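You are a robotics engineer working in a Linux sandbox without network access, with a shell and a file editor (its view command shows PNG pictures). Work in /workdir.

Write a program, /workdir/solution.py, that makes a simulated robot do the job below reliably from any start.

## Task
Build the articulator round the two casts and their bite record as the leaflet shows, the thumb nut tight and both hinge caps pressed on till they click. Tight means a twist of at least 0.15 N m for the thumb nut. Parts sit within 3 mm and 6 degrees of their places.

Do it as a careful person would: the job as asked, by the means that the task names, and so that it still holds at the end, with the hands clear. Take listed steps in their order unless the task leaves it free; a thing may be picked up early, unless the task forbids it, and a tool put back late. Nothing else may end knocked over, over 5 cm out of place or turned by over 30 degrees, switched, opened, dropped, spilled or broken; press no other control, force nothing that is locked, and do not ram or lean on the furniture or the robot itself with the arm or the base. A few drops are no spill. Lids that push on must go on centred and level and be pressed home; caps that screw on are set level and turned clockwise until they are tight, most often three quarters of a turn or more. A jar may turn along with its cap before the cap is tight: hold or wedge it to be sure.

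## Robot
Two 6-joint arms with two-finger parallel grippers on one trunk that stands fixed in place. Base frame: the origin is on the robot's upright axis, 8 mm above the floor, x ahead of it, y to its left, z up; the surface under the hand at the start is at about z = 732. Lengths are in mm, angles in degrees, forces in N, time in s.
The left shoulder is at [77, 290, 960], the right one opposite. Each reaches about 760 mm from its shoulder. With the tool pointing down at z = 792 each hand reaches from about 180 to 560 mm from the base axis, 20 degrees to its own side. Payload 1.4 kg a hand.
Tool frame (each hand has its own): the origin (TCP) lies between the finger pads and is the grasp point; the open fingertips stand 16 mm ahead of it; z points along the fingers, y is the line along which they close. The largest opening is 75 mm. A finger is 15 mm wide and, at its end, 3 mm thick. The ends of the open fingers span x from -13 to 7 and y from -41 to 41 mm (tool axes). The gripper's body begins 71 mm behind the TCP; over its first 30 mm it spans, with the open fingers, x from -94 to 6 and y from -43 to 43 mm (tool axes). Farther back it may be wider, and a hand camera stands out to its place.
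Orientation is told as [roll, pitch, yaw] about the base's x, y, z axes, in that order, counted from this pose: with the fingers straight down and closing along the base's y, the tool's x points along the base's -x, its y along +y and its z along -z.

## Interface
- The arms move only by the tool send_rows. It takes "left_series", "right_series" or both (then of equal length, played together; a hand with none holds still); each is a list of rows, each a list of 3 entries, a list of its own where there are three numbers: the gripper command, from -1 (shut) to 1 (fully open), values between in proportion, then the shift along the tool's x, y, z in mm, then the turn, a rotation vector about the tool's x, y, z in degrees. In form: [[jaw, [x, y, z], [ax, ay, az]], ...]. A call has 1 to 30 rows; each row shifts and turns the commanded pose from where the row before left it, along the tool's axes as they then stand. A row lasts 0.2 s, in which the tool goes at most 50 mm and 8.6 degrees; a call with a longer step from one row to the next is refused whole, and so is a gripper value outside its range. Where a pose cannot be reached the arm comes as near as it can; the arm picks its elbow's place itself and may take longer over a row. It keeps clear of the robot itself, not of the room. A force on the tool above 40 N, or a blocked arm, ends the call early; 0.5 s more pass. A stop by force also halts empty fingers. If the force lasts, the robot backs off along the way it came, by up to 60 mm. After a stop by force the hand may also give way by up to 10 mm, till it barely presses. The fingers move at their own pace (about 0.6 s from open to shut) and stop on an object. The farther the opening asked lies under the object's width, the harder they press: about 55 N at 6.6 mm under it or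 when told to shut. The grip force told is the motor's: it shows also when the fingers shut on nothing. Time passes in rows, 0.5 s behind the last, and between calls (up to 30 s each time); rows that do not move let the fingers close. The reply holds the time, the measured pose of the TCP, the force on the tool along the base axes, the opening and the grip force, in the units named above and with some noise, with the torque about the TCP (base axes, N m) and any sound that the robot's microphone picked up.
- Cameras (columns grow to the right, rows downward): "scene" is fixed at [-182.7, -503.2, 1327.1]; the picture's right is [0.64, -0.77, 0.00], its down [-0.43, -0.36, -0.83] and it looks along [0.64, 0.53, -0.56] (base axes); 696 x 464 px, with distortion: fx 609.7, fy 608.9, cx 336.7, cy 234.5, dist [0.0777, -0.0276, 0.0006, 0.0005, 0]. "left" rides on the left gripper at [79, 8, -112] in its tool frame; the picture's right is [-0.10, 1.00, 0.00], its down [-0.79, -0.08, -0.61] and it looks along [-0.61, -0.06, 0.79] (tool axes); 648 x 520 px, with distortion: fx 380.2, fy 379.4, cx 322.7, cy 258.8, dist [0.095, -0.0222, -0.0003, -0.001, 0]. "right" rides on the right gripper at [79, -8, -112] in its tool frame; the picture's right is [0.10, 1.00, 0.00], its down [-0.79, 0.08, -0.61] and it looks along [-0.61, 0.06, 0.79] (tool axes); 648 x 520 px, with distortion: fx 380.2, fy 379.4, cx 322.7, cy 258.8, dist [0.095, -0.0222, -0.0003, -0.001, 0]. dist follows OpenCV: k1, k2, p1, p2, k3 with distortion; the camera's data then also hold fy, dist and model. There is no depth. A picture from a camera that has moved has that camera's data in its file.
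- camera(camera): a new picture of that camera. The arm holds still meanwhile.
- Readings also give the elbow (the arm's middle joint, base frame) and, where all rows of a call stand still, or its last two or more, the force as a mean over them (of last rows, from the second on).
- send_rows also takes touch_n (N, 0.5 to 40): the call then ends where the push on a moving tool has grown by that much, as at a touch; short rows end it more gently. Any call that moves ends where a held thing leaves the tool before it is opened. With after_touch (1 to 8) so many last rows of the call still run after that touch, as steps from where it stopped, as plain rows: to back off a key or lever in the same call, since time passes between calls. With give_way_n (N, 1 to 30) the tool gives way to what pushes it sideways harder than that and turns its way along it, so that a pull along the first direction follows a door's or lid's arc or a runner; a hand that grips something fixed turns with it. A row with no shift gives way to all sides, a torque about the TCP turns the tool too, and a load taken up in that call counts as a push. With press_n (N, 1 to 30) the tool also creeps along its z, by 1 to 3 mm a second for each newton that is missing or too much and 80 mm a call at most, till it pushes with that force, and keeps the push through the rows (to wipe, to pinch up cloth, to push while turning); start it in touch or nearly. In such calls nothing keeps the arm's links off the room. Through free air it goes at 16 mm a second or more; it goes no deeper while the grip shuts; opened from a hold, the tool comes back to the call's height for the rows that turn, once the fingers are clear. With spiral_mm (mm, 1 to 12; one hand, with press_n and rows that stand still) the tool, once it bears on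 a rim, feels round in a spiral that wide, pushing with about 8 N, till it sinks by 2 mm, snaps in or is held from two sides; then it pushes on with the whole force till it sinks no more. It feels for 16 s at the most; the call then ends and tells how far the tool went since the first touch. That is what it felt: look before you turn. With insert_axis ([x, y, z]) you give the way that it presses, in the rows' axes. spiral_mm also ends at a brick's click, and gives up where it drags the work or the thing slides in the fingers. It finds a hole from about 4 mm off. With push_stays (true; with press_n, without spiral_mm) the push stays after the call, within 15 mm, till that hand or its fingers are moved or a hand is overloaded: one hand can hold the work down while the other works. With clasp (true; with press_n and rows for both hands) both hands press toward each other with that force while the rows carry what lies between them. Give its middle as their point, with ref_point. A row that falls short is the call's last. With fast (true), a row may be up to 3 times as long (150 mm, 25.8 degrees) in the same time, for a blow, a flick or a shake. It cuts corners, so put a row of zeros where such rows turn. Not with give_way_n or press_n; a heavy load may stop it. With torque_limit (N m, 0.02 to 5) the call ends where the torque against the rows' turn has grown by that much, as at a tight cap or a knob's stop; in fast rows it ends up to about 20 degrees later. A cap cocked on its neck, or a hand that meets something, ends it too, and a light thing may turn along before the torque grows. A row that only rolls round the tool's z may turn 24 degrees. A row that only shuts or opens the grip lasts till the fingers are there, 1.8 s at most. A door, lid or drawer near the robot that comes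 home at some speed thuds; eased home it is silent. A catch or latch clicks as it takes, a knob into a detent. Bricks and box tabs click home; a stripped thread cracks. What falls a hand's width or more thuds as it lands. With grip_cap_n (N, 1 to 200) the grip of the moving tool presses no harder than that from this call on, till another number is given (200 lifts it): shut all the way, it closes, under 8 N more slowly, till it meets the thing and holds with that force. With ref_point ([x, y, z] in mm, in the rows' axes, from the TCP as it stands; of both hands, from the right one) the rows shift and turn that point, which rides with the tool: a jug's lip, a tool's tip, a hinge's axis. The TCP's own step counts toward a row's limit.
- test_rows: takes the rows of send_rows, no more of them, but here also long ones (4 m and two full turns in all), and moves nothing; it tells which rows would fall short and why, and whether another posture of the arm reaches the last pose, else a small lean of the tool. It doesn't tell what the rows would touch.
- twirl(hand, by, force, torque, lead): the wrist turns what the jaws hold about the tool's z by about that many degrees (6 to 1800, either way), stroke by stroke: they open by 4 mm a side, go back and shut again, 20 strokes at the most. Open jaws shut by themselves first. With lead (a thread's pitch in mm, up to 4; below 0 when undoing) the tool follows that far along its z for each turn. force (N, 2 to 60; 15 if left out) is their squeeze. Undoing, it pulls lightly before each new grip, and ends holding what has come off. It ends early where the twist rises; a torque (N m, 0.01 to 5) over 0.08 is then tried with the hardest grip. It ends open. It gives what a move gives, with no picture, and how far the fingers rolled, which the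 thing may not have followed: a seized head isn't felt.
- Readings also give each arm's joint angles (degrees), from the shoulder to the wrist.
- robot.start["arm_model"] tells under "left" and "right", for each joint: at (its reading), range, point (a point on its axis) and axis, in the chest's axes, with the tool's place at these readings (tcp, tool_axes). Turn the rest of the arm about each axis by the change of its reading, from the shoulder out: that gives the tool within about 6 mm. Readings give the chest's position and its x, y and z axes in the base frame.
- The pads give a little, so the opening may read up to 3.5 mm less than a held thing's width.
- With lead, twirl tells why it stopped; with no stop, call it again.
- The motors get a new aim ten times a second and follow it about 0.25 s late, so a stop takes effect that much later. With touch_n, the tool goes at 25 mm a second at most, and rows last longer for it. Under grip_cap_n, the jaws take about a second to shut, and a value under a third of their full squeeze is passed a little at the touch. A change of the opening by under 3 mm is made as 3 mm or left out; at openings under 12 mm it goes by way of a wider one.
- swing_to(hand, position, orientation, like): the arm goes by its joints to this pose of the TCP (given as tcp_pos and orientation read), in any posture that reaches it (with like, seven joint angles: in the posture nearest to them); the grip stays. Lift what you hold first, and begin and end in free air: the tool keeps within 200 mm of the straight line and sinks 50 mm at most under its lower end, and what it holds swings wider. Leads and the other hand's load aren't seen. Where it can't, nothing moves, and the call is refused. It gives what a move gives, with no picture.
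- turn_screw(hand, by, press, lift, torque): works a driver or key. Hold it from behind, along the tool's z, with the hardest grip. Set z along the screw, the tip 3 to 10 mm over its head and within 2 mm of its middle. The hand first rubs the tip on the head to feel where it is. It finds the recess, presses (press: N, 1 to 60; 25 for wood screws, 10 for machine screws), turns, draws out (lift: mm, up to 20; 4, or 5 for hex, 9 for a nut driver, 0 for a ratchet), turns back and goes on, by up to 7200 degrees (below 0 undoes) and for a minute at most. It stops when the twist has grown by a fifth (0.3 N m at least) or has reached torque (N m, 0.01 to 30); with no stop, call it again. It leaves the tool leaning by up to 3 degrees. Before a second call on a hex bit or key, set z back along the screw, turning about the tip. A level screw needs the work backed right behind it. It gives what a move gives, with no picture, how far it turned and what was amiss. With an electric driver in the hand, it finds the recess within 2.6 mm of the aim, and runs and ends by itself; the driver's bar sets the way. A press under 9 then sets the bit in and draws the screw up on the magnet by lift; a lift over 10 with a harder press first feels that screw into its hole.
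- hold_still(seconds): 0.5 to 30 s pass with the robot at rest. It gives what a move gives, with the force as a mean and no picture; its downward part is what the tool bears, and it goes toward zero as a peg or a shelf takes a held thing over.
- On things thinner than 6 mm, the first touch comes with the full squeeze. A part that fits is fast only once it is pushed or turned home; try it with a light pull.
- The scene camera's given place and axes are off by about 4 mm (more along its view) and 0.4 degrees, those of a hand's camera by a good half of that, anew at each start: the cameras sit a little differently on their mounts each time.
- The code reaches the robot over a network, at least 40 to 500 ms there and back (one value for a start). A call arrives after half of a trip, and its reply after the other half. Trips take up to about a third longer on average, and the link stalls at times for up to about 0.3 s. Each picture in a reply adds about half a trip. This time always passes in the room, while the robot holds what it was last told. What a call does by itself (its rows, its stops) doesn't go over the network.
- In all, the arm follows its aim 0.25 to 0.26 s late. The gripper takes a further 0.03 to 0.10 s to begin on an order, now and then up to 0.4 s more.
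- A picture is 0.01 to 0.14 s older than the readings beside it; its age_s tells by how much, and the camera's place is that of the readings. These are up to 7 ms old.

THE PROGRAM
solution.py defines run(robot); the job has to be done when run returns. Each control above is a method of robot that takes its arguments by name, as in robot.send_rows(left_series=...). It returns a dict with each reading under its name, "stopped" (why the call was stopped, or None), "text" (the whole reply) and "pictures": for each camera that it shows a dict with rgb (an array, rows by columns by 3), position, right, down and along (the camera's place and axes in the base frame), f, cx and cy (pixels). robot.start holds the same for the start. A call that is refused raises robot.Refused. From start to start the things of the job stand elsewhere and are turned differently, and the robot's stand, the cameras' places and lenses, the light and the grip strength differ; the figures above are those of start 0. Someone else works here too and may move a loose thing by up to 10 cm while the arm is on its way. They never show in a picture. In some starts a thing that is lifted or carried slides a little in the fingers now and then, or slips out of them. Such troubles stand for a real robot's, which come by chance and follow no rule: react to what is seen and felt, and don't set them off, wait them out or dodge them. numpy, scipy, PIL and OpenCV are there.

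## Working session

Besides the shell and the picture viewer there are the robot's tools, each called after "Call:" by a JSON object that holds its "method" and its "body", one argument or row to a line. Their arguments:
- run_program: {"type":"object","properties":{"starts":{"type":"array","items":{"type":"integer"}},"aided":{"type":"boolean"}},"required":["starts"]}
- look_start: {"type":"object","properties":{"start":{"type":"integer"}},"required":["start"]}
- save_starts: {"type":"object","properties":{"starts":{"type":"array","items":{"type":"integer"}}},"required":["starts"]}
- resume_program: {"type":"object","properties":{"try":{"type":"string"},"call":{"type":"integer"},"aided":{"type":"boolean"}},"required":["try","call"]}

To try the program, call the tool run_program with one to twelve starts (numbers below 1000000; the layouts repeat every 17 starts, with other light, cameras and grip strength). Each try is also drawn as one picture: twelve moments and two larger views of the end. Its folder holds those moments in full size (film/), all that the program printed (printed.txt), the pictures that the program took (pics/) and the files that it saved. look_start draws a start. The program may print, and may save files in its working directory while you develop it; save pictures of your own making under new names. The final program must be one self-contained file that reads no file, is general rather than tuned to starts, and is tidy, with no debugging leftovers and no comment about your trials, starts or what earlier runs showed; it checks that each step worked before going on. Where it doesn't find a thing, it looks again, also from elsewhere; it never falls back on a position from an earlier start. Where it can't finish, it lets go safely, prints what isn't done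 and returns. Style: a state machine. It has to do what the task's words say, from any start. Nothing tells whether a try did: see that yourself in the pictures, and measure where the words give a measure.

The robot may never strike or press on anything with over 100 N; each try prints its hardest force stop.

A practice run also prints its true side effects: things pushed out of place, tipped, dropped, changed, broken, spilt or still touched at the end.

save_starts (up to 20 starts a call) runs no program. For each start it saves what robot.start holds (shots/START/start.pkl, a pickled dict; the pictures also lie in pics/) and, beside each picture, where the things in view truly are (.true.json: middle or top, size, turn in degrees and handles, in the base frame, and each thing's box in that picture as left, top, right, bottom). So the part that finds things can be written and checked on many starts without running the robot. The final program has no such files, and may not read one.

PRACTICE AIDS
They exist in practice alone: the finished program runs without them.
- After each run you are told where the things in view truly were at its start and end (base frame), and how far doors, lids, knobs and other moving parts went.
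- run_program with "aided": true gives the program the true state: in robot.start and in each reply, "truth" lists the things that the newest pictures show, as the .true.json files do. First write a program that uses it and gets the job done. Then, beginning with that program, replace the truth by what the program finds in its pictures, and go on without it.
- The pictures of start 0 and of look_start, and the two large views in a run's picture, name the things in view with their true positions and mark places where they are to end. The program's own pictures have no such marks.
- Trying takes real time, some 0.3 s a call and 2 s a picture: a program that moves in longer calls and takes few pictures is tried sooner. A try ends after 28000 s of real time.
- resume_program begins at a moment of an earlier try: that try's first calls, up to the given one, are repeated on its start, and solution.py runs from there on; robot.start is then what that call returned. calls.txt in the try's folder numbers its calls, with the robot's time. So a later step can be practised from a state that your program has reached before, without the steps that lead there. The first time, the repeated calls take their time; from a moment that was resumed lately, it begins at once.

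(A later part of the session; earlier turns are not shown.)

```bash
cd /workdir && cat src/i_planner.py dev/wrapper.py dev/replay.py dev/truth.py dev/build.py dev/ed.py dev/x_res.py
```

```text
# ---------------------------------------------------------------------------
# Choosing grasps and ways that are within reach and clear of everything
# ---------------------------------------------------------------------------

TILTS = (-30, -15, 0, 12, 24, 36, 46, 54)
SPARE_OPENING = 16.0
CARRY_HEIGHT = 75.0
STOPOVER_COST = 4.0
STROKE_STEP = 8.0
PARKED = np.array([-20.0, -13.0, 108.0, 60.0, 90.0, 0.0])


def block(*spans):
    return halfspaces(list(itertools.product(*spans)))


TRUNK = [block((-200, 168), (-470, 470), (820, 905)), block((-200, 50), (-50, 50), (0, 1800))]
BENCH = block((-200, 1500), (-1500, 1500), (-100, 0))
SURROUNDINGS = [block((-400, 500), (-1200, -495), (-100, 185)), block((50, 500), (-1200, -570), (0, 420)),
                block((345, 600), (-1200, 1200), (0, 1200)), block((-200, 500), (462, 1200), (0, 70))]
WRIST_BALLS = np.array([(x, y, -88, 20) for x in (-78, -55, -32, -10) for y in (-34, -11, 11, 34)]
                       + [(-44, 0, z, 38) for z in (-120, -145, -170)]
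                       + [(x, 0, -132 + 0.2 * x, 12) for x in (5, 25, 45, 62)] + [(84, 0, -119, 23)], float)


@functools.lru_cache(maxsize=None)
def gripper_balls(gap):
    """Rows of centre and radius that fill the fingers, the wrist and the camera."""
    balls, sections = [], np.array(FINGER_SECTIONS[::-1], float)
    for z in (14, 9, 3, -4, -12, -21, -32, -45, -60):
        back, inner, outer = (np.interp(z, sections[:, 0], column) for column in sections.T[1:])
        radius = (outer - inner) / 2
        for x in np.linspace(back + radius, 6.2 - radius, int((6.2 - back) / (5 + radius)) + 2):
            balls += [(x, side * (gap / 2 + inner + radius), z, radius) for side in (1, -1)]
    return np.vstack([balls, WRIST_BALLS])


def arm_balls(hand, joints, tool_balls):
    points = chain(hand.name, joints)[0]
    links = np.vstack([np.linspace(points[2], points[3], 7), points[3:5].mean(0)])
    return (np.vstack([apply(hand.tool_at(joints), tool_balls[:, :3]), links]),
            np.r_[tool_balls[:, 3], np.full(len(links), 45.0)])


class Room:
    """All that one arm has to keep clear of, but for the part that it handles."""

    def __init__(self, world, hand, part=None):
        self.hand, self.bench = hand, world.bench.placed[2, 3]
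        self.things = []
        for thing in world.things:
            if thing.found and thing is not part:
                margin = [0, 0, 0, 8 * (thing is world.leaflet)]
                self.things += [planes - margin for planes in screens_of(thing.shape, thing.placed)]
        solids = self.things + TRUNK + [BENCH @ inverse(world.bench.placed)]
        if world.site is not None:
            solids += [planes @ inverse(world.site) for planes in SURROUNDINGS]
        self.planes, self.firsts = np.vstack(solids), np.cumsum([0] + [len(planes) for planes in solids[:-1]])
        self.other = arm_balls(hand.other, hand.other.joints, gripper_balls(WIDE_OPEN)[::-3])

    def distances(self, points):
        return np.maximum.reduceat(self.planes[:, :3] @ points.T + self.planes[:, 3:], self.firsts).min(0)

    def clearance(self, joints, tool_balls):
        centres, radii = arm_balls(self.hand, joints, tool_balls)
        between = (cdist(centres, self.other[0]) - self.other[1]).min(1) - 20
        return (np.minimum(self.distances(centres), between) - radii).min()

    def way(self, goal, held=None):
        """Legs of joint angles from here to the goal: up, across and down."""
        hand, balls = self.hand, gripper_balls(round(self.hand.gap))
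        if held:
            balls = np.vstack([balls, np.c_[apply(held.rest, held.shape.skin), np.full(len(held.shape.skin), 2.0)]])
        ends = [hand.tool_at(joints) for joints in (hand.joints, goal)]
        heights = [(apply(end, balls[:, :3])[:, 2] - balls[:, 3]).min() - self.bench for end in ends]
        wanted = [min(self.clearance(hand.joints, balls) - 2, 8), 18, min(self.clearance(goal, balls) - 2, 8)]
        direct = hand.line(hand.joints, goal, 15)
        if len(direct) < 6 and min(self.clearance(joints, balls) for joints in direct) > min(wanted):
            return [direct]
        best = -np.inf, None
        for level, pull in itertools.product(CARRY_HEIGHT + np.arange(0, 160, 25), (0, 60, 130)):
            stops = [hand.joints, *(self.above(end, level - height, pull) for end, height in zip(ends, heights)), goal]
            legs = [hand.line(a, b, pace) for a, b, pace in zip(stops, stops[1:], (15, 22, 15))]
            short = min(min(self.clearance(joints, balls) for joints in leg) - need for leg, need in zip(legs, wanted))
            if short > best[0]:
                best = short, [leg for leg, start in zip(legs, stops) if np.abs(leg[-1] - start).max() > 0.5]
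            if short > 0:
                break
        if best[0] < -8:
            raise Setback("there is no clear way")
        return best[1]

    def above(self, tool, rise, pull):
        inward = unit((SHOULDER * [1, SIDE[self.hand.name], 1] - tool[:3, 3]) * [1, 1, 0])
        joints = self.hand.joints_for(shifted(tool, max(rise, 0) * UP + pull * inward))
        return np.clip(joints, JOINT_LOW + 1, JOINT_HIGH - 1)

    def strain(self, tool, rise):
        """How awkward it is for the arm to go straight up and down between the tool's pose and the rise above it."""
        cost = 0.0
        for lift in (0, rise):
            joints = self.hand.joints_for(shifted(tool, lift * UP))
            if leeway(joints) < 2:
                return np.inf
            cost += (max(0, 10 - leeway(joints)) / 8) ** 2 + (max(0, 60 - joints[2]) / 25) ** 2
            cost += (joints[5] / 130) ** 2 + ((joints[4] - 90) / 50) ** 2
        return cost

    def crowding(self, tool, rise, opening, watched):
        """How near the arm comes to other things there, and whether they hide the watched point."""
        balls = gripper_balls(opening).copy()
        balls[:, 3] += np.clip(0.12 * (9 - balls[:, 2]), 0, 5)
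        clear = min(self.clearance(self.hand.joints_for(shifted(tool, lift * UP)), balls) for lift in (4, rise / 2, rise))
        eye = apply(tool, self.hand.camera.rest[:3, 3]) + rise / 2 * UP
        if clear < 0.5:
            return np.inf
        return (max(0, 6 - clear) / 2) ** 2 + 0.7 * hidden(self.things, eye, watched[None])[0]


@dataclass
class Move:
    """One carry of a part; pick and place are the tool's poses in the part's axes."""
    cost: float
    hand: Hand
    grip: Grip
    pick: np.ndarray
    place: np.ndarray
    stopover: tuple = None      # what it is put on and where, if that is not yet its seat

    @property
    def opening(self):
        return min(self.grip.width + SPARE_OPENING, WIDE_OPEN)


def hover(part, grip):
    """How far above its grasp the tool is clear of the part, and the part is clear of its seat."""
    return max(part.shape.box[1, 2] - grip.low + 14, 30)


def grasp_of(grip, tilt):
    """The tool's pose in the part's axes, with the fingers leaning away from the camera by the tilt."""
    reach = 5.5 * np.cos(np.radians(tilt)) + 6 * abs(np.sin(np.radians(tilt)))
    return upright(grip.x, 0, grip.low + reach, grip.yaw) @ pose(rotation=rot("y", -tilt) @ DOWNWARD) @ pose(-PAD)


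class Planner:
    def __init__(self, world, part):
        self.world, self.part = world, part
        self.rooms = [Room(world, hand, part) for hand in world.hands]
        for room in self.rooms:
            room.other = arm_balls(room.hand.other, PARKED, WRIST_BALLS)

    def holds(self, at, mouth=0.0):
        """For each hand, grip and tilt that will do for the part at that pose: the cost and the grasp."""
        table, watched = {}, apply(at, self.part.shape.middle)
        for room, grip, tilt in itertools.product(self.rooms, self.part.kind.grips, TILTS):
            rise, opening = max(hover(self.part, grip), mouth + 15), min(grip.width + SPARE_OPENING, WIDE_OPEN)
            grasps = [turn @ grasp_of(grip, tilt) for turn in self.part.turns()]
            strains = [room.strain(at @ grasp, rise) + (grip.cost + (tilt / 35) ** 2) / 2 for grasp in grasps]
            best = np.inf
            for i in np.argsort(strains):
                if strains[i] >= best:
                    break
                cost = strains[i] + room.crowding(at @ grasps[i], rise, opening, watched)
                if cost < best:
                    best, table[room.hand, grip, tilt] = cost, (cost, grasps[i])
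        return table

    @staticmethod
    def join(picks, places, stopover=None):
        moves = [Move(cost + places[key][0], *key[:2], grasp, places[key][1], stopover)
                 for key, (cost, grasp) in picks.items() if key in places]
        return min(moves, key=lambda move: move.cost, default=Move(np.inf, None, None, None, None))

    def next_move(self):
        """Straight to the seat if one grasp serves at both ends, else to a stopover from where one does."""
        part = self.part
        picks, places = self.holds(part.placed), self.holds(self.world.seat_of(part), part.kind.mouth)
        move = self.join(picks, places)
        total = move.cost
        for parent, rest in self.stopovers():
            if total < STOPOVER_COST + 2:
                break
            between = self.holds(parent.placed @ rest, 20)
            first = self.join(picks, between, (parent, rest))
            cost = first.cost + self.join(between, places).cost + STOPOVER_COST
            if cost < total:
                move, total = first, cost
        if total == np.inf:
            raise Setback(f"no grasp takes the {part.name} to its seat")
        return move

    def stroke(self):
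        """The hand, and the grasps from first to last, for the longest clockwise turn of the part where it is."""
        part, best = self.part, (0, None, None)
        grip, at = part.kind.grips[0], pose(part.placed[:3, 3])
        for room, tilt in itertools.product(self.rooms, (15, 8, 24, 36)):
            grasps, worth = [], -abs(tilt - 15) / 5
            for yaw in np.arange(176, -180, -STROKE_STEP):
                grasps.append(upright(0, 0, 0, yaw) @ grasp_of(grip, tilt))
                cost = room.strain(at @ grasps[-1], 3)
                if cost > 4 or room.crowding(at @ grasps[-1], 10, grip.width + SPARE_OPENING, part.middle) > 6:
                    grasps, worth = [], -abs(tilt - 15) / 5
                    continue
                worth += 1 - cost / 8
                if worth > best[0]:
                    best = worth, room.hand, list(grasps)
        if best[0] < 3:
            raise Setback("neither hand can turn it")
        return best[1:]

    def stopovers(self):
        world, part = self.world, self.part
        if part.kind is POST:
            for other in world.parts:
                if other.kind is POST and other is not part and other.parent is not world.frame:
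                    yield world.frame, other.seat
        if part.name in IN_STAND:
            return
        reach = norm(part.shape.skin[:, :2]).max()
        grid = np.array(list(itertools.product(np.arange(-170 + reach, 150, 20), np.arange(-420, 421, 20), [0])))
        spots = apply(world.site, grid)
        solids = self.rooms[0].things
        free = np.min([(np.c_[spots + 8 * UP, np.ones(len(spots))] @ planes.T).max(1) for planes in solids], 0)
        spots = spots[free > reach + 12]
        far = norm(spots[:, :2] - [380, 0]) + 0.6 * norm(spots - part.middle)
        for _ in range(4):
            if len(spots):
                spot = spots[np.argmin(far)]
                for yaw in np.arange(0, part.kind.period, 30):
                    yield world.bench, upright(*apply(inverse(world.bench.placed), spot)[:2], 0, yaw)
                spots, far = spots[norm(spots - spot) > 70], far[norm(spots - spot) > 70]


# ---- development wrapper: logging only ----
import pickle, time, traceback, io, os
np.set_printoptions(suppress=True, linewidth=220, precision=2)
RESUME = None
_log = []
_T0 = time.process_time()
def log(*a):
    _log.append(' '.join(('%.2f' % x if isinstance(x, float) else str(x)) for x in a))
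def tw(a):
    return to_twist(a) * [1, 1, 1, 57.3, 57.3, 57.3]
class Spy:
    def __init__(s, robot):
        s.r = robot; s.start = robot.start; s.Refused = robot.Refused; s.n = 0; s.pics = 0; s.calls = []; s.truth = {}; s.clock = 0; s.last = robot.start
    def __getattr__(s, name):
        f = getattr(s.r, name)
        def g(**k):
            try: rep = f(**k)
            except s.Refused as e:
                log('   REFUSED', name, e); raise
            s.n += 1; s.pics += name == 'camera'
            s.calls.append((name, k, {a: b for a, b in rep.items() if a != 'pictures'}))
            if name == 'camera': s.truth = rep.get('truth', [])
            if 'clock' in rep: s.clock = rep['clock']; s.last = rep
            odd = {a: b for a, b in rep.items() if b and not a.startswith(('left_', 'right_', 'chest', 'left joints', 'right joints')) and a not in ('text', 'truth', 'pictures', 'clock')}
            if odd: log('   #%d' % s.n, name, odd)
            return rep
        return g
_study = Sight.study; _fit = Sight.fit; _learn = Sight.learn; _track = Sight.track
def study(s):
    s.fits = {}; s.learned = {}; t = time.process_time()
    before = {x: (x.found, s.belief.expect(s.camera, x)[0]) for x in s.world.things if x.parent}
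    out = _study(s)
    spy = s.world.robot
    im = (255 * (s.view.rgb[..., ::-1] / 255.) ** .8).astype(np.uint8); im = cv2.resize(im, None, fx=1.5, fy=1.5, interpolation=cv2.INTER_CUBIC)
    words = []
    for x, f in {**s.fits, **s.learned}.items():
        if f.seen < 0.2: continue
        words.append('%s%s %d/%d' % ('' if x in out else '!', ('+' if x in out and not before.get(x, [0])[0] else '') + x.name[0] + x.name.split()[-1][:3], f.score * 100, f.seen * 100))
        o = f.outline; miss, clear = o.misses(f.at, .7)
        for p, m, c in zip(s.view.project(apply(f.at, o.points)), miss, clear):
            q = (p + .5) * 1.5 - .5
            cv2.circle(im, (int(q[0] * 16), int(q[1] * 16)), 9, ((0, 255, 0) if x in out else (0, 255, 255)) if abs(m) < 1 and c > .3 else (0, 0, 255), -1, cv2.LINE_AA, 4)
    cv2.imwrite('v%04d.jpg' % spy.n, im[::-1, ::-1], [cv2.IMWRITE_JPEG_QUALITY, 88])
    log('  look #%d p%d %s %.1fs' % (spy.n, spy.pics, s.hand.name[0], time.process_time() - t), ', '.join(words))
    for x in (s.world.frame, JOB.part):
        if x in out and x in before: log('      surprise', x.name, tw(inverse(before[x][1]) @ s.belief.expect(s.camera, x)[0]))
    if JOB.part and JOB.part.kind is NUT and not JOB.held and JOB.part.parent is s.world.frame: log('      NUT', *[tw(inverse(s.world.frame.placed @ x.seat) @ x.placed).round(1) for x in (JOB.part, s.world.named['arm'], s.world.named['upper cast'], s.world.named['bite record'])])
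    if JOB.part and JOB.part.kind is NUT and spy.truth: log('      TRUTH', *['%s %s %d' % (t['name'].split()[-1][:4], np.array(t['centre']).astype(int), t['yaw']) for k in ('thumb nut', 'green upper cast', 'bite record', 'articulator arm', 'articulator frame') for t in spy.truth if t['name'] == k])
    if JOB.held: log('      to target', tw(inverse(JOB.target) @ JOB.part.placed))
    return out
def fit(s, thing, *a):
    f = _fit(s, thing, *a)
    if thing not in s.fits or f.score > s.fits[thing].score: s.fits[thing] = f
    return f
def learn(s, thing, f):
    s.learned[thing] = f; return _learn(s, thing, f)
Sight.study, Sight.fit, Sight.learn = study, fit, learn
_creep = Hand.creep; _follow = Hand.follow; _jaws = Hand.set_jaws
D6 = np.array([1, 1, 1, 57.3, 57.3, 57.3])
def creep(s, goal, point, push=0.0, free=True, **k):
    a = s.missing(goal, point) * D6; q = s.joints; _creep(s, goal, point, push, free, **k)
    log('    creep #%d' % s.robot.n, a.round(1), '->', (s.missing(goal, point) * D6).round(1), 'dq', (s.joints - q).round(2), 'F', s.reading('ft_force'), *(['push %.1f h %.2f' % (push, JOB.height)] if JOB.held and not free else []))
def follow(s, path, *a, **k):
    _follow(s, path, *a, **k)
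    if len(path) > 2: log('    follow #%d' % s.robot.n, s.name[0], len(path), s.tool.placed[:3, 3].round(0), 'q', s.joints.round(0), 'err', s.joints - path[-1], 'load', s.load, 'fr', s.friction)
_send = Hand.send
def send(s, c, **k):
    import sys
    who = sys._getframe(1).f_code.co_name; a = s.tool.placed; _send(s, c, **k)
    if who in ('twist', 'press'): log('    %s #%d' % (who, s.robot.n), 'moved', -s.missing(a, PAD) * D6, 'lag', s.command - s.joints - s.load, 'F', s.reading('ft_force'), 'T', s.reading('torque'), 'h %.2f' % JOB.height, s.gap)
Hand.send = send
def jaws(s, *a, **k):
    _jaws(s, *a, **k); log('    jaws #%d' % s.robot.n, a, s.gap, s.reading('grip_force'), 'F', s.reading('ft_force'))
Hand.creep, Hand.follow, Hand.set_jaws = creep, follow, jaws
_CONST = lambda: {k: v for k, v in globals().items() if isinstance(v, (Kind, type)) and getattr(v, '__module__', None) == Kind.__module__}
class _P(pickle.Pickler):
    def persistent_id(s, o):
        if isinstance(o, Spy): return 'robot'
        if not hasattr(s, 'ids'):
            s.ids = {id(v): k for k, v in _CONST().items()}; s.ids.update({id(v.shape): k + '.shape' for k, v in _CONST().items() if isinstance(v, Kind)})
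        return s.ids.get(id(o))
class _U(pickle.Unpickler):
    def persistent_load(s, k): return s.spy if k == 'robot' else eval(k)
def snapshot(job, name):
    for h in job.world.hands: h.reply = {k: v for k, v in h.reply.items() if k != 'pictures'}
    with open('s%04d_%s.pkl' % (job.robot.n, name), 'wb') as f: _P(f, 1).dump(job)
def _state(name):
    f = getattr(Job, name)
    @functools.wraps(f)
    def g(s):
        log('%s %s #%d t=%.0f cpu=%.0f' % (name.upper(), s.part.name if s.part else '', s.robot.n, s.robot.clock, time.process_time() - _T0))
        if name in SNAP: snapshot(s, name)
        try: out = f(s)
        except Exception as e:
            log('  SETBACK', repr(e)); raise
        finally: open('log.txt', 'w').write('\n'.join(_log) + '\n')
        if name == 'plan' and s.move: log('   ', s.move.hand.name, s.move.grip, 'tilt %.0f cost %.1f' % (np.degrees(np.arcsin(-s.move.pick[2, 0])), s.move.cost), 'stopover' if s.move.stopover else '')
        if name == 'verify': log('    seat error', tw(inverse(s.world.frame.placed @ s.part.seat) @ s.part.placed))
        if name in ('survey', 'finish'):
            for x in s.world.things: log('   ', x.name, x.found, x.seated, x.middle.round(1), '%.1f %.1f' % (wrap(yaw_of(x.placed) - 90), tilt_of(x.placed)))
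            log('    bench', s.world.bench.placed[2, 3])
        return out
    setattr(Job, name, g)
SNAP = ('choose', 'lift', 'insert', 'tighten', 'press', 'recover', 'inspect')
STATES = 'prepare survey search choose plan approach grip lift carry insert tighten press release verify recover inspect finish'.split()
def run(robot):
    global JOB
    for n in STATES:
        if hasattr(Job, n): _state(n)
    spy = Spy(robot); pickle.dump({k: v for k, v in robot.start.items() if k != 'pictures'}, open('start.pkl', 'wb'))
    try:
        if RESUME:
            u = _U(open(RESUME, 'rb')); u.spy = spy; JOB = u.load()
            n, name = os.path.basename(RESUME)[1:-4].split('_'); spy.n = int(n)
            JOB.prepare = getattr(JOB, name)
        else: JOB = Job(spy)
        JOB.run()
    except Exception: log(traceback.format_exc()); print(traceback.format_exc()[-700:])
    open('log.txt', 'w').write('\n'.join(_log) + '\n'); pickle.dump(spy.calls, open('calls.pkl', 'wb'))
    print('calls %d pics %d clock %.0f cpu %.0f' % (spy.n, spy.pics, spy.clock, time.process_time() - _T0))
"""python3 dev/replay.py run [-v] [upto=N] [show=N,N]: replays the pictures of an aided run through the present perception"""
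import sys,os,glob,json,re,pickle
os.environ['OPENBLAS_NUM_THREADS']='1'
text=''.join(open(f).read()+'\n' for f in sorted(glob.glob('/workdir/src/*.py')))+open('/workdir/dev/wrapper.py').read()
exec(compile(text,'all','exec'));open('/tmp/all.py','w').write(text)
TRUE={'incisal table':'incisal table','mounting plate':'mounting plate','lower cast':'yellow lower cast','bite record':'bite record','upper cast':'green upper cast','left post':'fork post','right post':'fork post','arm':'articulator arm','thumb nut':'thumb nut','left cap':'hinge cap','right cap':'hinge cap','incisal pin':'incisal pin'}
MID={'incisal table':11,'mounting plate':10,'yellow lower cast':20.5,'bite record':5.5,'green upper cast':30.3,'fork post':57,'articulator arm':6,'thumb nut':7,'hinge cap':7.5,'incisal pin':57}
def pic(f):
    d=json.load(open(f[:-3]+'json'));d['rgb']=cv2.imread(f)[...,::-1];return d
class Fake:
    Refused=RuntimeError;pics=0;clock=0;truth=[]
    def camera(s,camera): return {'pictures':{camera:pic(s.file)}}
def replay(name,verbose=False,upto=9999,show=()):
    global JOB
    d='/workdir/runs/'+name;calls=pickle.load(open(d+'/calls.pkl','rb'));lines=open(d+'/log.txt').read().split('\n')
    files=[f for f in sorted(glob.glob(d+'/pics/*.png'),key=lambda f:int(os.path.basename(f).split('_')[0])) if '/000_' not in f]
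    r=Fake();r.start=pickle.load(open(d+'/start.pkl','rb')) if os.path.exists(d+'/start.pkl') else pickle.load(open('/workdir/shots/%s/start.pkl'%name.split('start')[1],'rb'))
    r.start['pictures']={h:pic(d+'/pics/000_%s.png'%h) for h in SIDE}
    JOB=job=Job(r);w=job.world;events={}
    for l in lines:
        m=re.match(r'([A-Z_]+) ([a-z ]*) #(\d+)',l)
        if m: events.setdefault(int(m[3]),[]).append((m[1],m[2]))
        m=re.match(r'    creep #(\d+).*push 5',l)
        if m: events.setdefault(int(m[1]),[]).append(('JOSTLE',''))
    snaps=sorted(glob.glob(d+'/s*_lift.pkl') or glob.glob(d+'/s*_insert.pkl'));out=[];frame=None;state=''
    os.makedirs('/tmp/rp',exist_ok=True);os.chdir('/tmp/rp')
    for i,(what,k,rep) in enumerate(calls[:upto]):
        r.n=i+1
        for ev,part in events.get(i,[]):
            if ev!='JOSTLE': state=ev
            if part: job.part=w.named[part]
            if ev=='JOSTLE': w.jostle()
            if ev=='LIFT':
                f=[s for s in snaps if int(os.path.basename(s)[1:5])>=i]
                if not f: return out
                u=_U(open(f[0],'rb'));u.spy=r;m=u.load().move;job.hand=getattr(w,m.hand.name)
                stop=m.stopover and (w.frame if isinstance(m.stopover[0],Thing) else w.bench,m.stopover[1])
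                job.move=Move(m.cost,job.hand,m.grip,min((t@m.pick for t in job.part.turns()),key=lambda p:norm(to_twist(inverse(job.hand.tool.placed)@job.part.placed@p)[3:])),m.place,stop);job.take_hold()
            if ev=='RELEASE': job.give_up_hold()
            if ev=='SEARCH' and not job.held: job.part.found=False
        if what!='camera': getattr(w,k.get('hand') or ('left' if 'left_series' in k else 'right')).take(rep)
        else:
            r.file=files[r.pics];r.pics+=1;h=getattr(w,k['camera'])
            if state=='PREPARE': w.study_fingers(h);continue
            Sight.study=study if r.n in show or verbose else (lambda s:(setattr(s,'fits',{}),setattr(s,'learned',{}),_study(s))[2])
            globals()['SIGHT']=Sight(w,h,h.picture())
            if r.n==upto: return SIGHT
            _log.clear();seen=SIGHT.study()
            if verbose or r.n in show: print('\n'.join(_log))
            frame=next((t for t in rep['truth'] if t['name']=='articulator frame'),frame)
            for x in w.parts:
                if (x.parent is w.frame or (x is job.held and state=='INSERT')) and x in SIGHT.fits and SIGHT.fits[x].seen>.2:
                    F=upright(*(np.array(frame['centre'])-[0,0,14]),frame['yaw']+90);est=inverse(w.frame.placed)@x.placed;p=apply(est,[0,0,MID[TRUE[x.name]]])
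                    c=[(np.r_[p-apply(inverse(F),t['centre']),0 if x.kind.period==ROUND else wrap(yaw_of(est)-t['yaw']+frame['yaw'],x.kind.period),tilt_of(est)-t['tilt']]) for t in rep['truth'] if t['name']==TRUE[x.name]]
                    if c: out.append((name,r.n,x.name,x is job.held,x in seen,min(c,key=lambda e:norm(e[:3]))))
    return out
if __name__=='__main__':
    opt=dict(a.split('=') for a in sys.argv if '=' in a);runs=[a.rstrip('/').split('/')[-1] for a in sys.argv[1:] if 'start' in a and '=' not in a]
    if 'set' in opt: exec(opt['set'].replace(':','='))
    def one(n): return replay(n,'-v' in sys.argv,int(opt.get('upto',9999)),[int(x) for x in opt.get('show','').split(',') if x])
    cv2.setNumThreads(1)
    out=sum(multiprocessing.Pool(2).map(one,runs,1) if len(runs)>1 else [one(runs[0])],[])
    for held in (True,False):
        e=np.array([o[5] for o in out if o[3]==held]).reshape(-1,5)
        if len(e): print('held' if held else 'seated',len(e),'mean',e.mean(0),'rms',np.sqrt((e**2).mean(0)),'unconfirmed',sum(not o[4] for o in out if o[3]==held))
    done=set()
    for o in out:
        if (norm(o[5][:3])>float(opt.get('lim',2.2)) or np.abs(o[5][3:]).max()>2.2) and (o[0],o[2],o[3]) not in done: done.add((o[0],o[2],o[3]));print(*o[:5],o[5].round(1))
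    pickle.dump(out,open('/tmp/replay.pkl','wb'))
"""python3 dev/truth.py run [from [to]] : true poses of parts on the frame (frame axes, minus nominal), printed when they change; 'end' = last only"""
import pickle,sys,numpy as np
NOM={'incisal table':(-62.5,0,7),'mounting plate':(9,0,6),'yellow lower cast':(8.5,0,29),'bite record':(7,0,50),'green upper cast':(8.5,0,82),'fork post':(66,55,51),'articulator arm':(-1,0,94),'thumb nut':(9,0,107),'hinge cap':(66,55,109),'incisal pin':(-62.5,0,69)}
def states(run):
    calls=pickle.load(open(f'/workdir/runs/{run}/calls.pkl','rb'));fr=None;st={}
    first=int(open(f'/workdir/runs/{run}/log.txt').readline().split('#')[1].split()[0])
    for i,(n,k,r) in enumerate(calls):
        if n!='camera' or 'truth' not in r: continue
        for t in r['truth']:
            if t['name']=='articulator frame': fr=t
        if not fr: continue
        a=np.radians(fr['yaw']+90);R=np.array([[np.cos(a),np.sin(a),0],[-np.sin(a),np.cos(a),0],[0,0,1]])
        for t in r['truth']:
            if t['name'] not in NOM: continue
            p=R@(np.array(t['centre'])-fr['centre']);nom=np.array(NOM[t['name']],float);name=t['name'].split()[-1][:3] if 'cast' not in t['name'] else t['name'].split()[1][:3]
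            if nom[1]: name=('L' if p[1]>0 else 'R')+name;nom[1]*=np.sign(p[1])
            per=180 if name[-3:] in('pos','pla') else 360
            if np.linalg.norm(p-nom)<14: st[name]=(*np.round(p-nom).astype(int).tolist(),0 if name[-3:] in('tab','nut','cap','pin') else int((t['yaw']-fr['yaw']+per/2)%per-per/2),int(t['tilt']))
        st['frame']=(*[int(v) for v in fr['centre']],int(fr['yaw']),0)
        yield first+i+1,dict(st)
fmt=lambda k,v:'%s %d,%d,%d%s%s'%(k,*v[:3],' y%d'%v[3] if v[3] else '',' t%d'%v[4] if v[4] else '')
if __name__=='__main__':
    if sys.argv[1]=='end':
        for run in sys.argv[2:]:
            run=run.rstrip('/').split('/')[-1];n,st=list(states(run))[-1];print(run,' | '.join(fmt(k,v) for k,v in st.items() if k!='frame'))
    else:
        a,b=(list(map(int,sys.argv[2:]))+[9999])[:2] if len(sys.argv)>2 else (0,9999);old={}
        for n,st in states(sys.argv[1]):
            if not a<=n<=b: continue
            ch=[fmt(k,v) for k,v in st.items() if old.get(k)!=v];old=st
            if ch: print(n,' | '.join(ch))
"""python3 dev/build.py [final] [extra.py ...]: concatenates src (and the dev wrapper) into solution.py"""
import glob,sys
text=''.join(open(f).read().rstrip('\n')+'\n\n\n' for f in sorted(glob.glob('/workdir/src/*.py')))
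if 'final' not in sys.argv:
    text+=open('/workdir/dev/wrapper.py').read()
    for f in sys.argv[1:]: text+='\n\n'+open(f).read()
open('/workdir/solution.py','w').write(text.rstrip('\n')+'\n')
compile(text,'solution.py','exec');print(text.count('\n'),'lines')
def sub(p,a,b):
    p='/workdir/'+(p if '/' in p else 'src/'+p);s=open(p).read();assert s.count(a)==1,(p,a,s.count(a));open(p,'w').write(s.replace(a,b))
def between(p,a,b,new):
    """replaces from a up to (not including) b; b None = end of file"""
    p='/workdir/'+(p if '/' in p else 'src/'+p);s=open(p).read();assert s.count(a)==1,(p,a,s.count(a));i=s.index(a);j=s.index(b,i+1) if b else len(s)
    open(p,'w').write(s[:i]+new+s[j:])
RESUME='/workdir/runs/015_start0/s0458_tighten.pkl'
Thing.fastened=False
```

```bash
cd /workdir && ls runs/ | tail -20 && ls runs/019_start0 | head -20 && ls runs/019_start0/film; df -h /workdir | tail -1; du -sh runs
```

```text
009_start1
009_start17
010_start0
011_start0
012_start0
012_start1
013_start1
013_start10
013_start3
014_start1
015_start0
015_start1
015_start2
015_start3
015_start4
015_start5
016_start0
017_start0
018_start0
019_start0
calls.pkl
calls.txt
film
film.png
log.txt
pics
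printed.txt
s0458_tighten.pkl
s0559_choose.pkl
s0579_insert.pkl
s0589_press.pkl
s0602_choose.pkl
s0621_insert.pkl
s0632_press.pkl
s0645_choose.pkl
s0661_insert.pkl
s0829_recover.pkl
solution.py
v0461.jpg
v0464.jpg
00_835s.png
01_883s.png
02_931s.png
03_980s.png
04_1034s.png
05_1090s.png
06_1211s.png
07_1276s.png
08_1345s.png
09_1416s.png
10_1491s.png
11_1559s.png
/dev/vda        252G  2.7G   79G   4% /
1.2G	runs
```

View /workdir/start0/pics/000_scene.png

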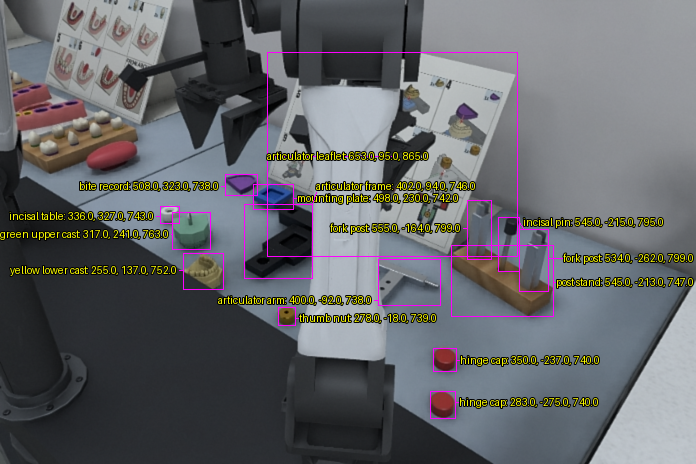

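```bash
cd /workdir && ls runs/019_start0/v*.jpg | tr '\n' ' ' | sed 's/runs\/019_start0\///g'; python3 dev/truth.py 019_start0 | head -50; python3 dev/truth.py end runs/015_start*
```

```text
v0461.jpg v0464.jpg v0473.jpg v0482.jpg v0490.jpg v0500.jpg v0509.jpg v0517.jpg v0526.jpg v0538.jpg v0549.jpg v0559.jpg v0565.jpg v0568.jpg v0576.jpg v0580.jpg v0582.jpg v0602.jpg v0606.jpg v0609.jpg v0618.jpg v0622.jpg v0624.jpg v0645.jpg v0651.jpg v0653.jpg v0658.jpg v0662.jpg v0665.jpg v0689.jpg v0700.jpg v0708.jpg v0720.jpg v0729.jpg v0744.jpg v0752.jpg v0760.jpg v0773.jpg v0783.jpg v0793.jpg v0807.jpg v0816.jpg v0818.jpg v0830.jpg 461 tab 0,0,0 | pla 0,0,0 | low 0,0,0 | rec 0,0,0 | upp 2,-1,0 | Lpos 0,0,0 | Rpos 1,1,0 | arm 1,-1,1 t1 | nut 1,-1,6 | frame 402,94,746 y-90
473 rec 0,0,0 y-1 | upp 0,-1,0 y-2 | arm 0,-1,1 t1
482 rec 0,0,0 y-2 | upp 0,-1,0 y-3 | nut 1,-1,5
490 upp 0,-1,0 y-4 | nut 1,-1,4
500 rec 0,0,0 y-3 | upp 2,-1,0 y-4 | arm 1,-1,1 t1
509 rec 0,1,0 y-4 | upp 2,0,0 y-5 | nut 1,0,3
517 upp 2,0,0 y-6
526 low 0,0,0 y-1 | rec 0,1,0 y-5 | upp 2,1,0 y-7 | Rpos 0,1,0 | arm 0,0,1 y-1 t1 | nut 1,1,2
538 upp 2,1,0 y-8 | Lpos 1,1,1 t1 | arm 1,0,1 y-2 t1 | nut 1,1,1
549 rec 0,1,0 y-6 | upp 2,2,0 y-8 t1 | Lpos 1,0,1 t1 | Rpos 0,1,0 y-1 | arm 1,1,1 y-2 t1 | nut 1,2,1 t1
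559 rec 0,1,1 y-6 t1 | upp 2,3,1 y-9 t2 | Lpos 2,0,1 t2 | Rpos 0,1,1 y-1 t1 | arm 1,2,1 y-3 t2 | nut 1,3,1 t2
582 Lcap 3,-1,10 t1
602 upp 2,2,0 y-7 | Lpos 1,0,1 t1 | Rpos 0,1,0 y-1 | arm 1,1,0 y-1 | nut 1,2,0 | Lcap 1,0,0 t1
624 Rcap -1,2,8 t2
645 upp 0,2,0 y-6 | Rpos 0,0,0 y-1 | arm 1,1,0 | Lcap 0,0,0 | Rcap 0,0,0
662 rec 0,1,0 y-4 | Lpos 0,0,0
689 rec 0,1,0 y-5 | upp 0,2,0 y-7 | arm 1,1,0 y-1 | Lcap 1,0,0 | pin 2,2,0 t1
700 arm 1,1,0 | nut 0,2,0 | Lcap 0,0,0 | pin 0,1,0 t1
708 pin 2,2,0 t1
720 pla 0,0,0 y-1 | arm 0,1,0 y-1 | pin 0,1,0 t1
729 low 0,1,0 y-1 | rec 0,2,0 y-4 | pin 0,2,0 t1
744 rec -1,2,0 y-4 | upp 0,2,0 y-6 | arm 0,1,0 | pin 0,1,0 t1
752 Rpos 0,1,0 y-1 | nut -1,2,0 | Rcap 0,1,0
760 low 0,0,0 y-1 | rec -2,1,0 y-3 | arm -1,1,0 | Lcap -1,0,0 | pin 0,0,0 t1
773 upp -2,2,0 y-6 | Rpos 0,1,0 | Lcap 0,0,0 | pin 0,1,0 t1
783 Lpos -1,0,0 t1 | Lcap -1,0,0 t1 | pin -2,0,0
793 Lpos -1,0,0 | Lcap -1,0,0 | pin -2,0,0 t1
807 rec -2,1,0 y-2 | upp -2,1,0 y-6 | Lpos -1,0,1 t1 | Rpos 0,1,1 t1 | arm -2,0,0 y1 | nut -2,1,0 | Lcap -2,0,0 t1 | Rcap -1,1,0 t1
816 upp -2,2,0 y-6 | arm -2,1,0 | nut -2,2,0 | Lcap -1,0,0 t1 | pin -2,1,0 t1
818 low 0,1,0 y-1 | rec -3,1,0 y-1 | upp -2,2,0 y-5 | Lpos -2,1,1 t2 | Rpos -1,1,1 t1 | arm -3,0,0 y1 | nut -3,2,0 | Lcap -4,1,0 t2 | pin -2,-1,4 t1
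830 upp -2,1,0 y-5 | Lpos -1,0,1 t2 | Rpos 0,1,1 t1 | arm -2,0,0 y1 | nut -3,1,0 | Lcap -3,0,0 t2 | pin -2,-1,0 t1
015_start0 tab 0,0,0 | pla 0,0,0 | low 0,0,0 | rec 0,0,0 | upp 2,-1,0 | Rpos 1,1,0 | Lpos 0,0,0 | arm 1,-1,1 t1 | nut 1,-1,6
015_start1 tab 0,-1,0 | pla 1,0,0 | low 2,0,0 | rec 1,0,0 | upp 2,-1,0 | Lpos 0,0,0 | Rpos 1,1,0 y1
015_start2 tab 0,1,0 | pla 1,1,0 | low 2,0,0 | rec -1,-1,0 | upp 1,-1,0 y-1 | Lpos 0,1,0 | Rpos 0,0,0 | arm 0,-1,0 | nut 0,-1,6
015_start3 tab 0,0,0 | pla 1,0,0 y1 | low 2,0,-1 | rec 0,-1,0 y1 | upp 2,-2,-1 y1 | Lpos 0,0,0 | Rpos 1,1,0 y1 t1 | arm 1,-2,0 y1 | nut 1,-3,6
015_start4 tab 1,0,0
015_start5 tab -1,0,0 | pla 0,1,0 | low 1,1,-1 | rec 0,1,0 | upp 3,1,-1 | Lpos 0,1,0 | Rpos 0,1,0 | arm 1,1,0 | nut 2,1,6
```

View /workdir/runs/019_start0/film.png

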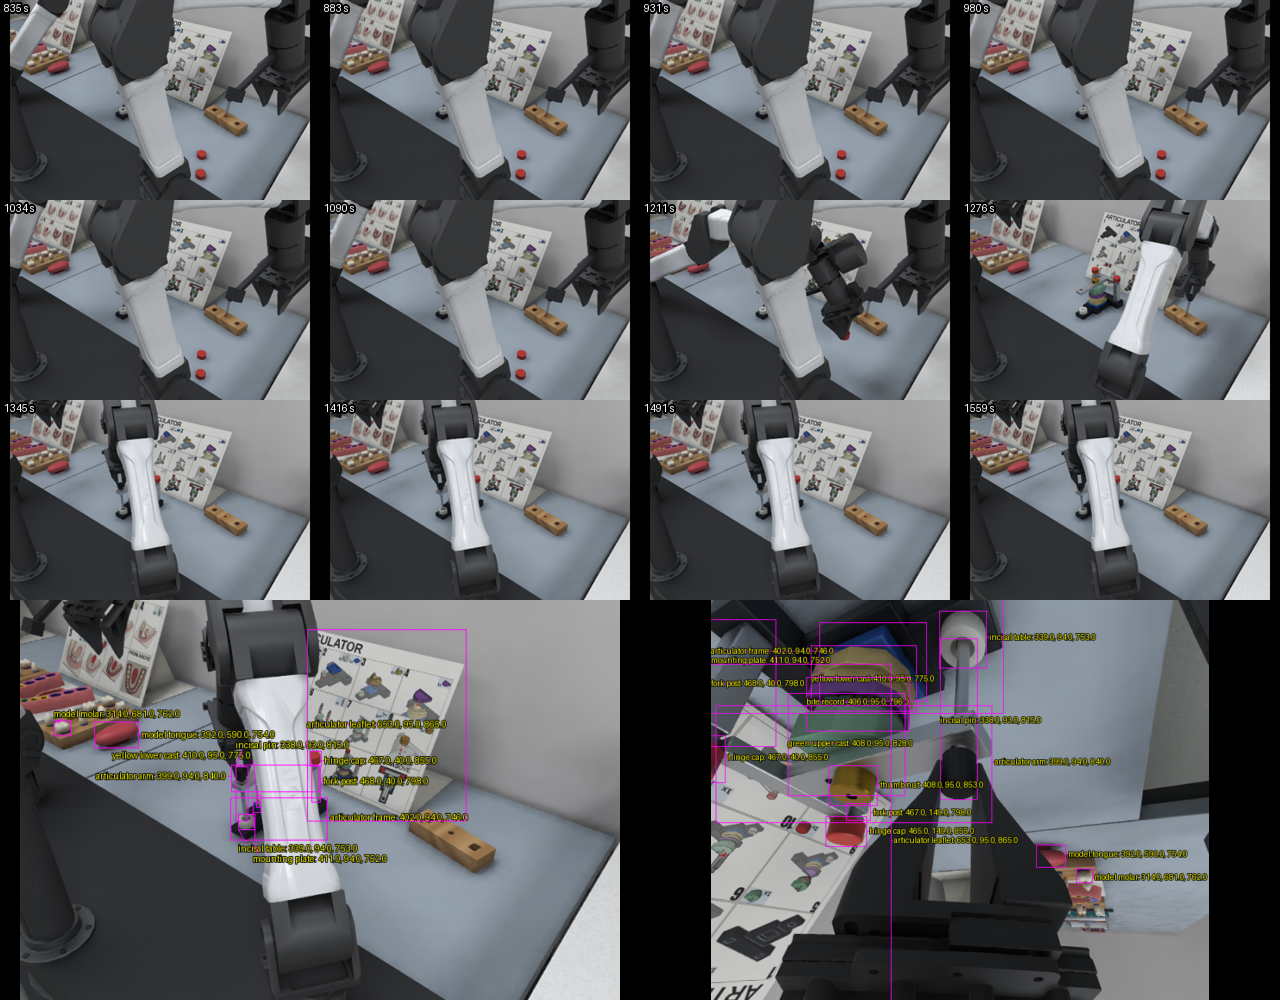

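```bash
cd /workdir && for r in 016 017 018; do echo == $r; python3 dev/truth.py ${r}_start0 | head -14 | cut -c1-150; done; cat dev/x_nut2.py | head -50
```

```text
== 016
461 tab 0,0,0 | pla 0,0,0 | low 0,0,0 | rec 0,0,0 | upp 2,-1,0 | Lpos 0,0,0 | Rpos 1,1,0 | arm 1,-1,1 t1 | nut 1,-1,6 | frame 402,94,746 y-90
474 rec -1,0,0 y-2 | upp 0,0,0 y-6 | Rpos 0,1,0 | arm 0,-1,1 t1 | nut -1,0,6
484 rec 0,1,0 y-3 | upp 0,1,0 y-8 | Lpos 1,0,1 t1 | Rpos 0,0,1 y-1 t1 | arm 1,1,1 y-2 t1 | nut 0,1,5
493 rec 0,1,0 y-4 | arm 0,1,1 y-2 t1
501 Rpos 0,0,0 y-1 | arm 1,1,1 y-2 t1 | nut 1,1,4
509 Rpos 0,0,1 y-1 t1 | nut 1,1,3
517 Rpos 0,0,0 y-1
527 upp 2,1,0 y-8 | nut 1,1,2
536 upp 2,2,0 y-8 | Lpos 1,0,1 t2 | Rpos 0,0,0 y-1 t1 | nut 1,2,1
547 upp 2,2,0 y-8 t1 | Lpos 1,0,1 t1 | Rpos 0,1,1 y-1 t1 | arm 1,1,1 y-2 t2 | nut 1,2,1 t1
555 rec 0,1,1 y-6 t1 | upp 2,3,1 y-9 t2 | Lpos 2,0,1 t2 | Rpos -1,1,1 t1 | arm 1,2,1 y-3 t2 | nut 1,3,1 t2
== 017
461 tab 0,0,0 | pla 0,0,0 | low 0,0,0 | rec 0,0,0 | upp 2,-1,0 | Lpos 0,0,0 | Rpos 1,1,0 | arm 1,-1,1 t1 | nut 1,-1,6 | frame 402,94,746 y-90
472 rec 0,1,0 y-2 | upp 0,1,0 y-7 | Rpos 0,1,0 | arm 0,0,1 y-1 t1 | nut 0,1,6
481 rec 0,1,0 y-3 | upp 0,1,0 y-8 t1 | Lpos 1,0,1 t1 | Rpos 0,0,1 y-1 t1 | arm 0,1,1 y-2 t2 | nut 0,1,5 t1
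490 upp 0,1,0 y-8 | arm 0,1,1 y-2 t1 | nut 0,1,5
499 rec 0,1,0 y-4 | nut 0,1,4
508 upp 0,2,0 y-7 | Lpos 0,0,0 y-1 | Rpos 0,0,0 y-1 | arm 0,1,0 y-1 | nut 1,2,3
526 nut 1,2,2
536 rec -1,1,0 y-3 | Lpos 0,1,0 y-1 | nut 0,2,1
541 upp 0,2,0 y-5
543 rec 0,1,0 y-3 | upp 0,2,0 y-6 | Lpos 0,0,0 y-1 | nut 1,2,1
545 rec 0,1,0 y-4 | upp 0,2,0 y-7
547 arm 1,1,0 y-1
549 Lpos 0,1,0 y-1 | arm 0,1,0 y-1
551 upp 2,2,0 y-7 | Lpos 1,0,1 y-1 t1 | arm 1,1,1 y-1
== 018
461 tab 0,0,0 | pla 0,0,0 | low 0,0,0 | rec 0,0,0 | upp 2,-1,0 | Lpos 0,0,0 | Rpos 1,1,0 | arm 1,-1,1 t1 | nut 1,-1,6 | frame 402,94,746 y-90
473 rec 0,1,0 y-4 | upp 0,1,0 y-7 | Rpos 0,1,1 t1 | arm 0,0,1 y-1 t1 | nut 0,1,6
482 upp 0,1,0 y-8 | Lpos 1,0,1 t1 | Rpos 0,0,1 y-1 t1 | arm 0,1,1 y-2 t1 | nut 1,1,5
491 rec 0,1,0 y-5
500 rec 0,1,0 y-4 | Rpos -1,0,1 y-1 t1 | arm 0,1,1 y-2 t2 | nut 0,1,4
511 upp 2,1,0 y-7 | Rpos 0,0,0 y-1 | arm 1,0,1 y-2 t1 | nut 1,1,3
522 upp 0,1,0 y-8 | Rpos 0,0,1 y-1 t1 | arm 0,1,1 y-2 t1 | nut 0,1,3
531 nut 0,1,2
541 upp 0,2,0 y-8 | arm 1,1,1 y-2 t1 | nut 1,1,1
550 rec 0,1,0 y-5 | upp 2,2,0 y-8 t1 | Lpos 1,0,1 t2 | arm 1,1,1 y-2 t2 | nut 1,2,1 t1
557 rec 0,1,1 y-5 t1 | upp 2,2,1 y-8 t1 | Lpos 1,0,1 t1 | Rpos 0,0,1 t1
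564 rec 1,1,0 y-5 | upp 2,1,1 y-8 t1 | Lpos 1,0,1 t2 | Rpos 0,0,0 | arm 1,1,1 y-2 t1
566 rec 1,1,1 y-5 | upp 2,2,1 y-8 t1 | Lpos 2,0,1 t2 | arm 2,1,1 y-2 t1
568 nut 2,2,1 t1
RESUME='/workdir/runs/015_start0/s0458_tighten.pkl'
Thing.fastened=False
def tr(job):
    t={x['name']:x for x in job.robot.truth}
    return ' | '.join('%s %s %d' % (k.split()[-1][:4], np.array(t[k]['centre']).astype(int), t[k]['yaw']) for k in ('thumb nut','green upper cast','bite record','articulator arm','articulator frame') if k in t)
def tighten(self):
    nut, world = self.part, self.world
    hand, grasps = Planner(world, nut).stroke()
    hand.set_jaws(self.move.opening)
    self.travel(hand, hand.joints_for(pose(nut.placed[:3, 3] + 24 * UP) @ grasps[len(grasps) // 2]))
    world.look(hand)
    hand.glide(pose(nut.placed[:3, 3] + 4 * UP) @ grasps[len(grasps) // 2])
    for i in range(11):
        back = [hand.joints_for(pose(nut.placed[:3, 3] + 2 * UP) @ grasp) for grasp in grasps]
        hand.follow(back[np.argmin(norm(back - hand.joints))::-1])
        world.jostle()
        world.belief.loosen(nut, spread([0, 0, 0.6], 0), 1.0)
        world.look(hand); log('TRUTH', tr(self))
        hand.settle(pose(nut.placed[:3, 3] + 0.5 * UP) @ grasps[0], slack=2)
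        if i == 10: break
        hand.set_jaws(0, 12)
        self.stroke(grasps if i < 9 else grasps[:16])
        hand.relax()
        hand.set_jaws(self.move.opening)
    hand.set_jaws(0, 45)
    centre = nut.placed[:3, 3]; start = hand.tool.placed; angle = 0
    def go(step, way):
        nonlocal angle
        path = [hand.joints_for(pose(centre) @ upright(0, 0, 0, a) @ pose(-centre) @ start) for a in np.linspace(angle, angle + step, 3)[1:]]
        angle += step
        hand.send([p + hand.load + hand.friction * np.tanh((path[1] - path[0]) / 0.02) for p in path + path[-1:] * 2])
        hand.picture()
        lag = path[-1] - hand.joints
        log('X a %.1f real %.1f' % (angle, yaw_of(hand.tool.placed @ inverse(start))), 'lag', lag, 'T', hand.reading('torque'), tr(self), hand.reply.get('sound', ''))
        return lag[5]
    while angle > -215:
        if abs(go(-5, -1)) > 1.0: break
    while angle > -220:
        if abs(go(-2, -1)) > 2.1: break
    for _ in range(9): go(1.5, 1)
    for _ in range(9): go(-1.5, 1)
    for _ in range(6): go(1.5, 1)
    hand.relax(); hand.set_jaws(40); world.jostle(); world.look(hand); log('TRUTH', tr(self))
    self.rise(24)
    return None
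Job.tighten = tighten
```

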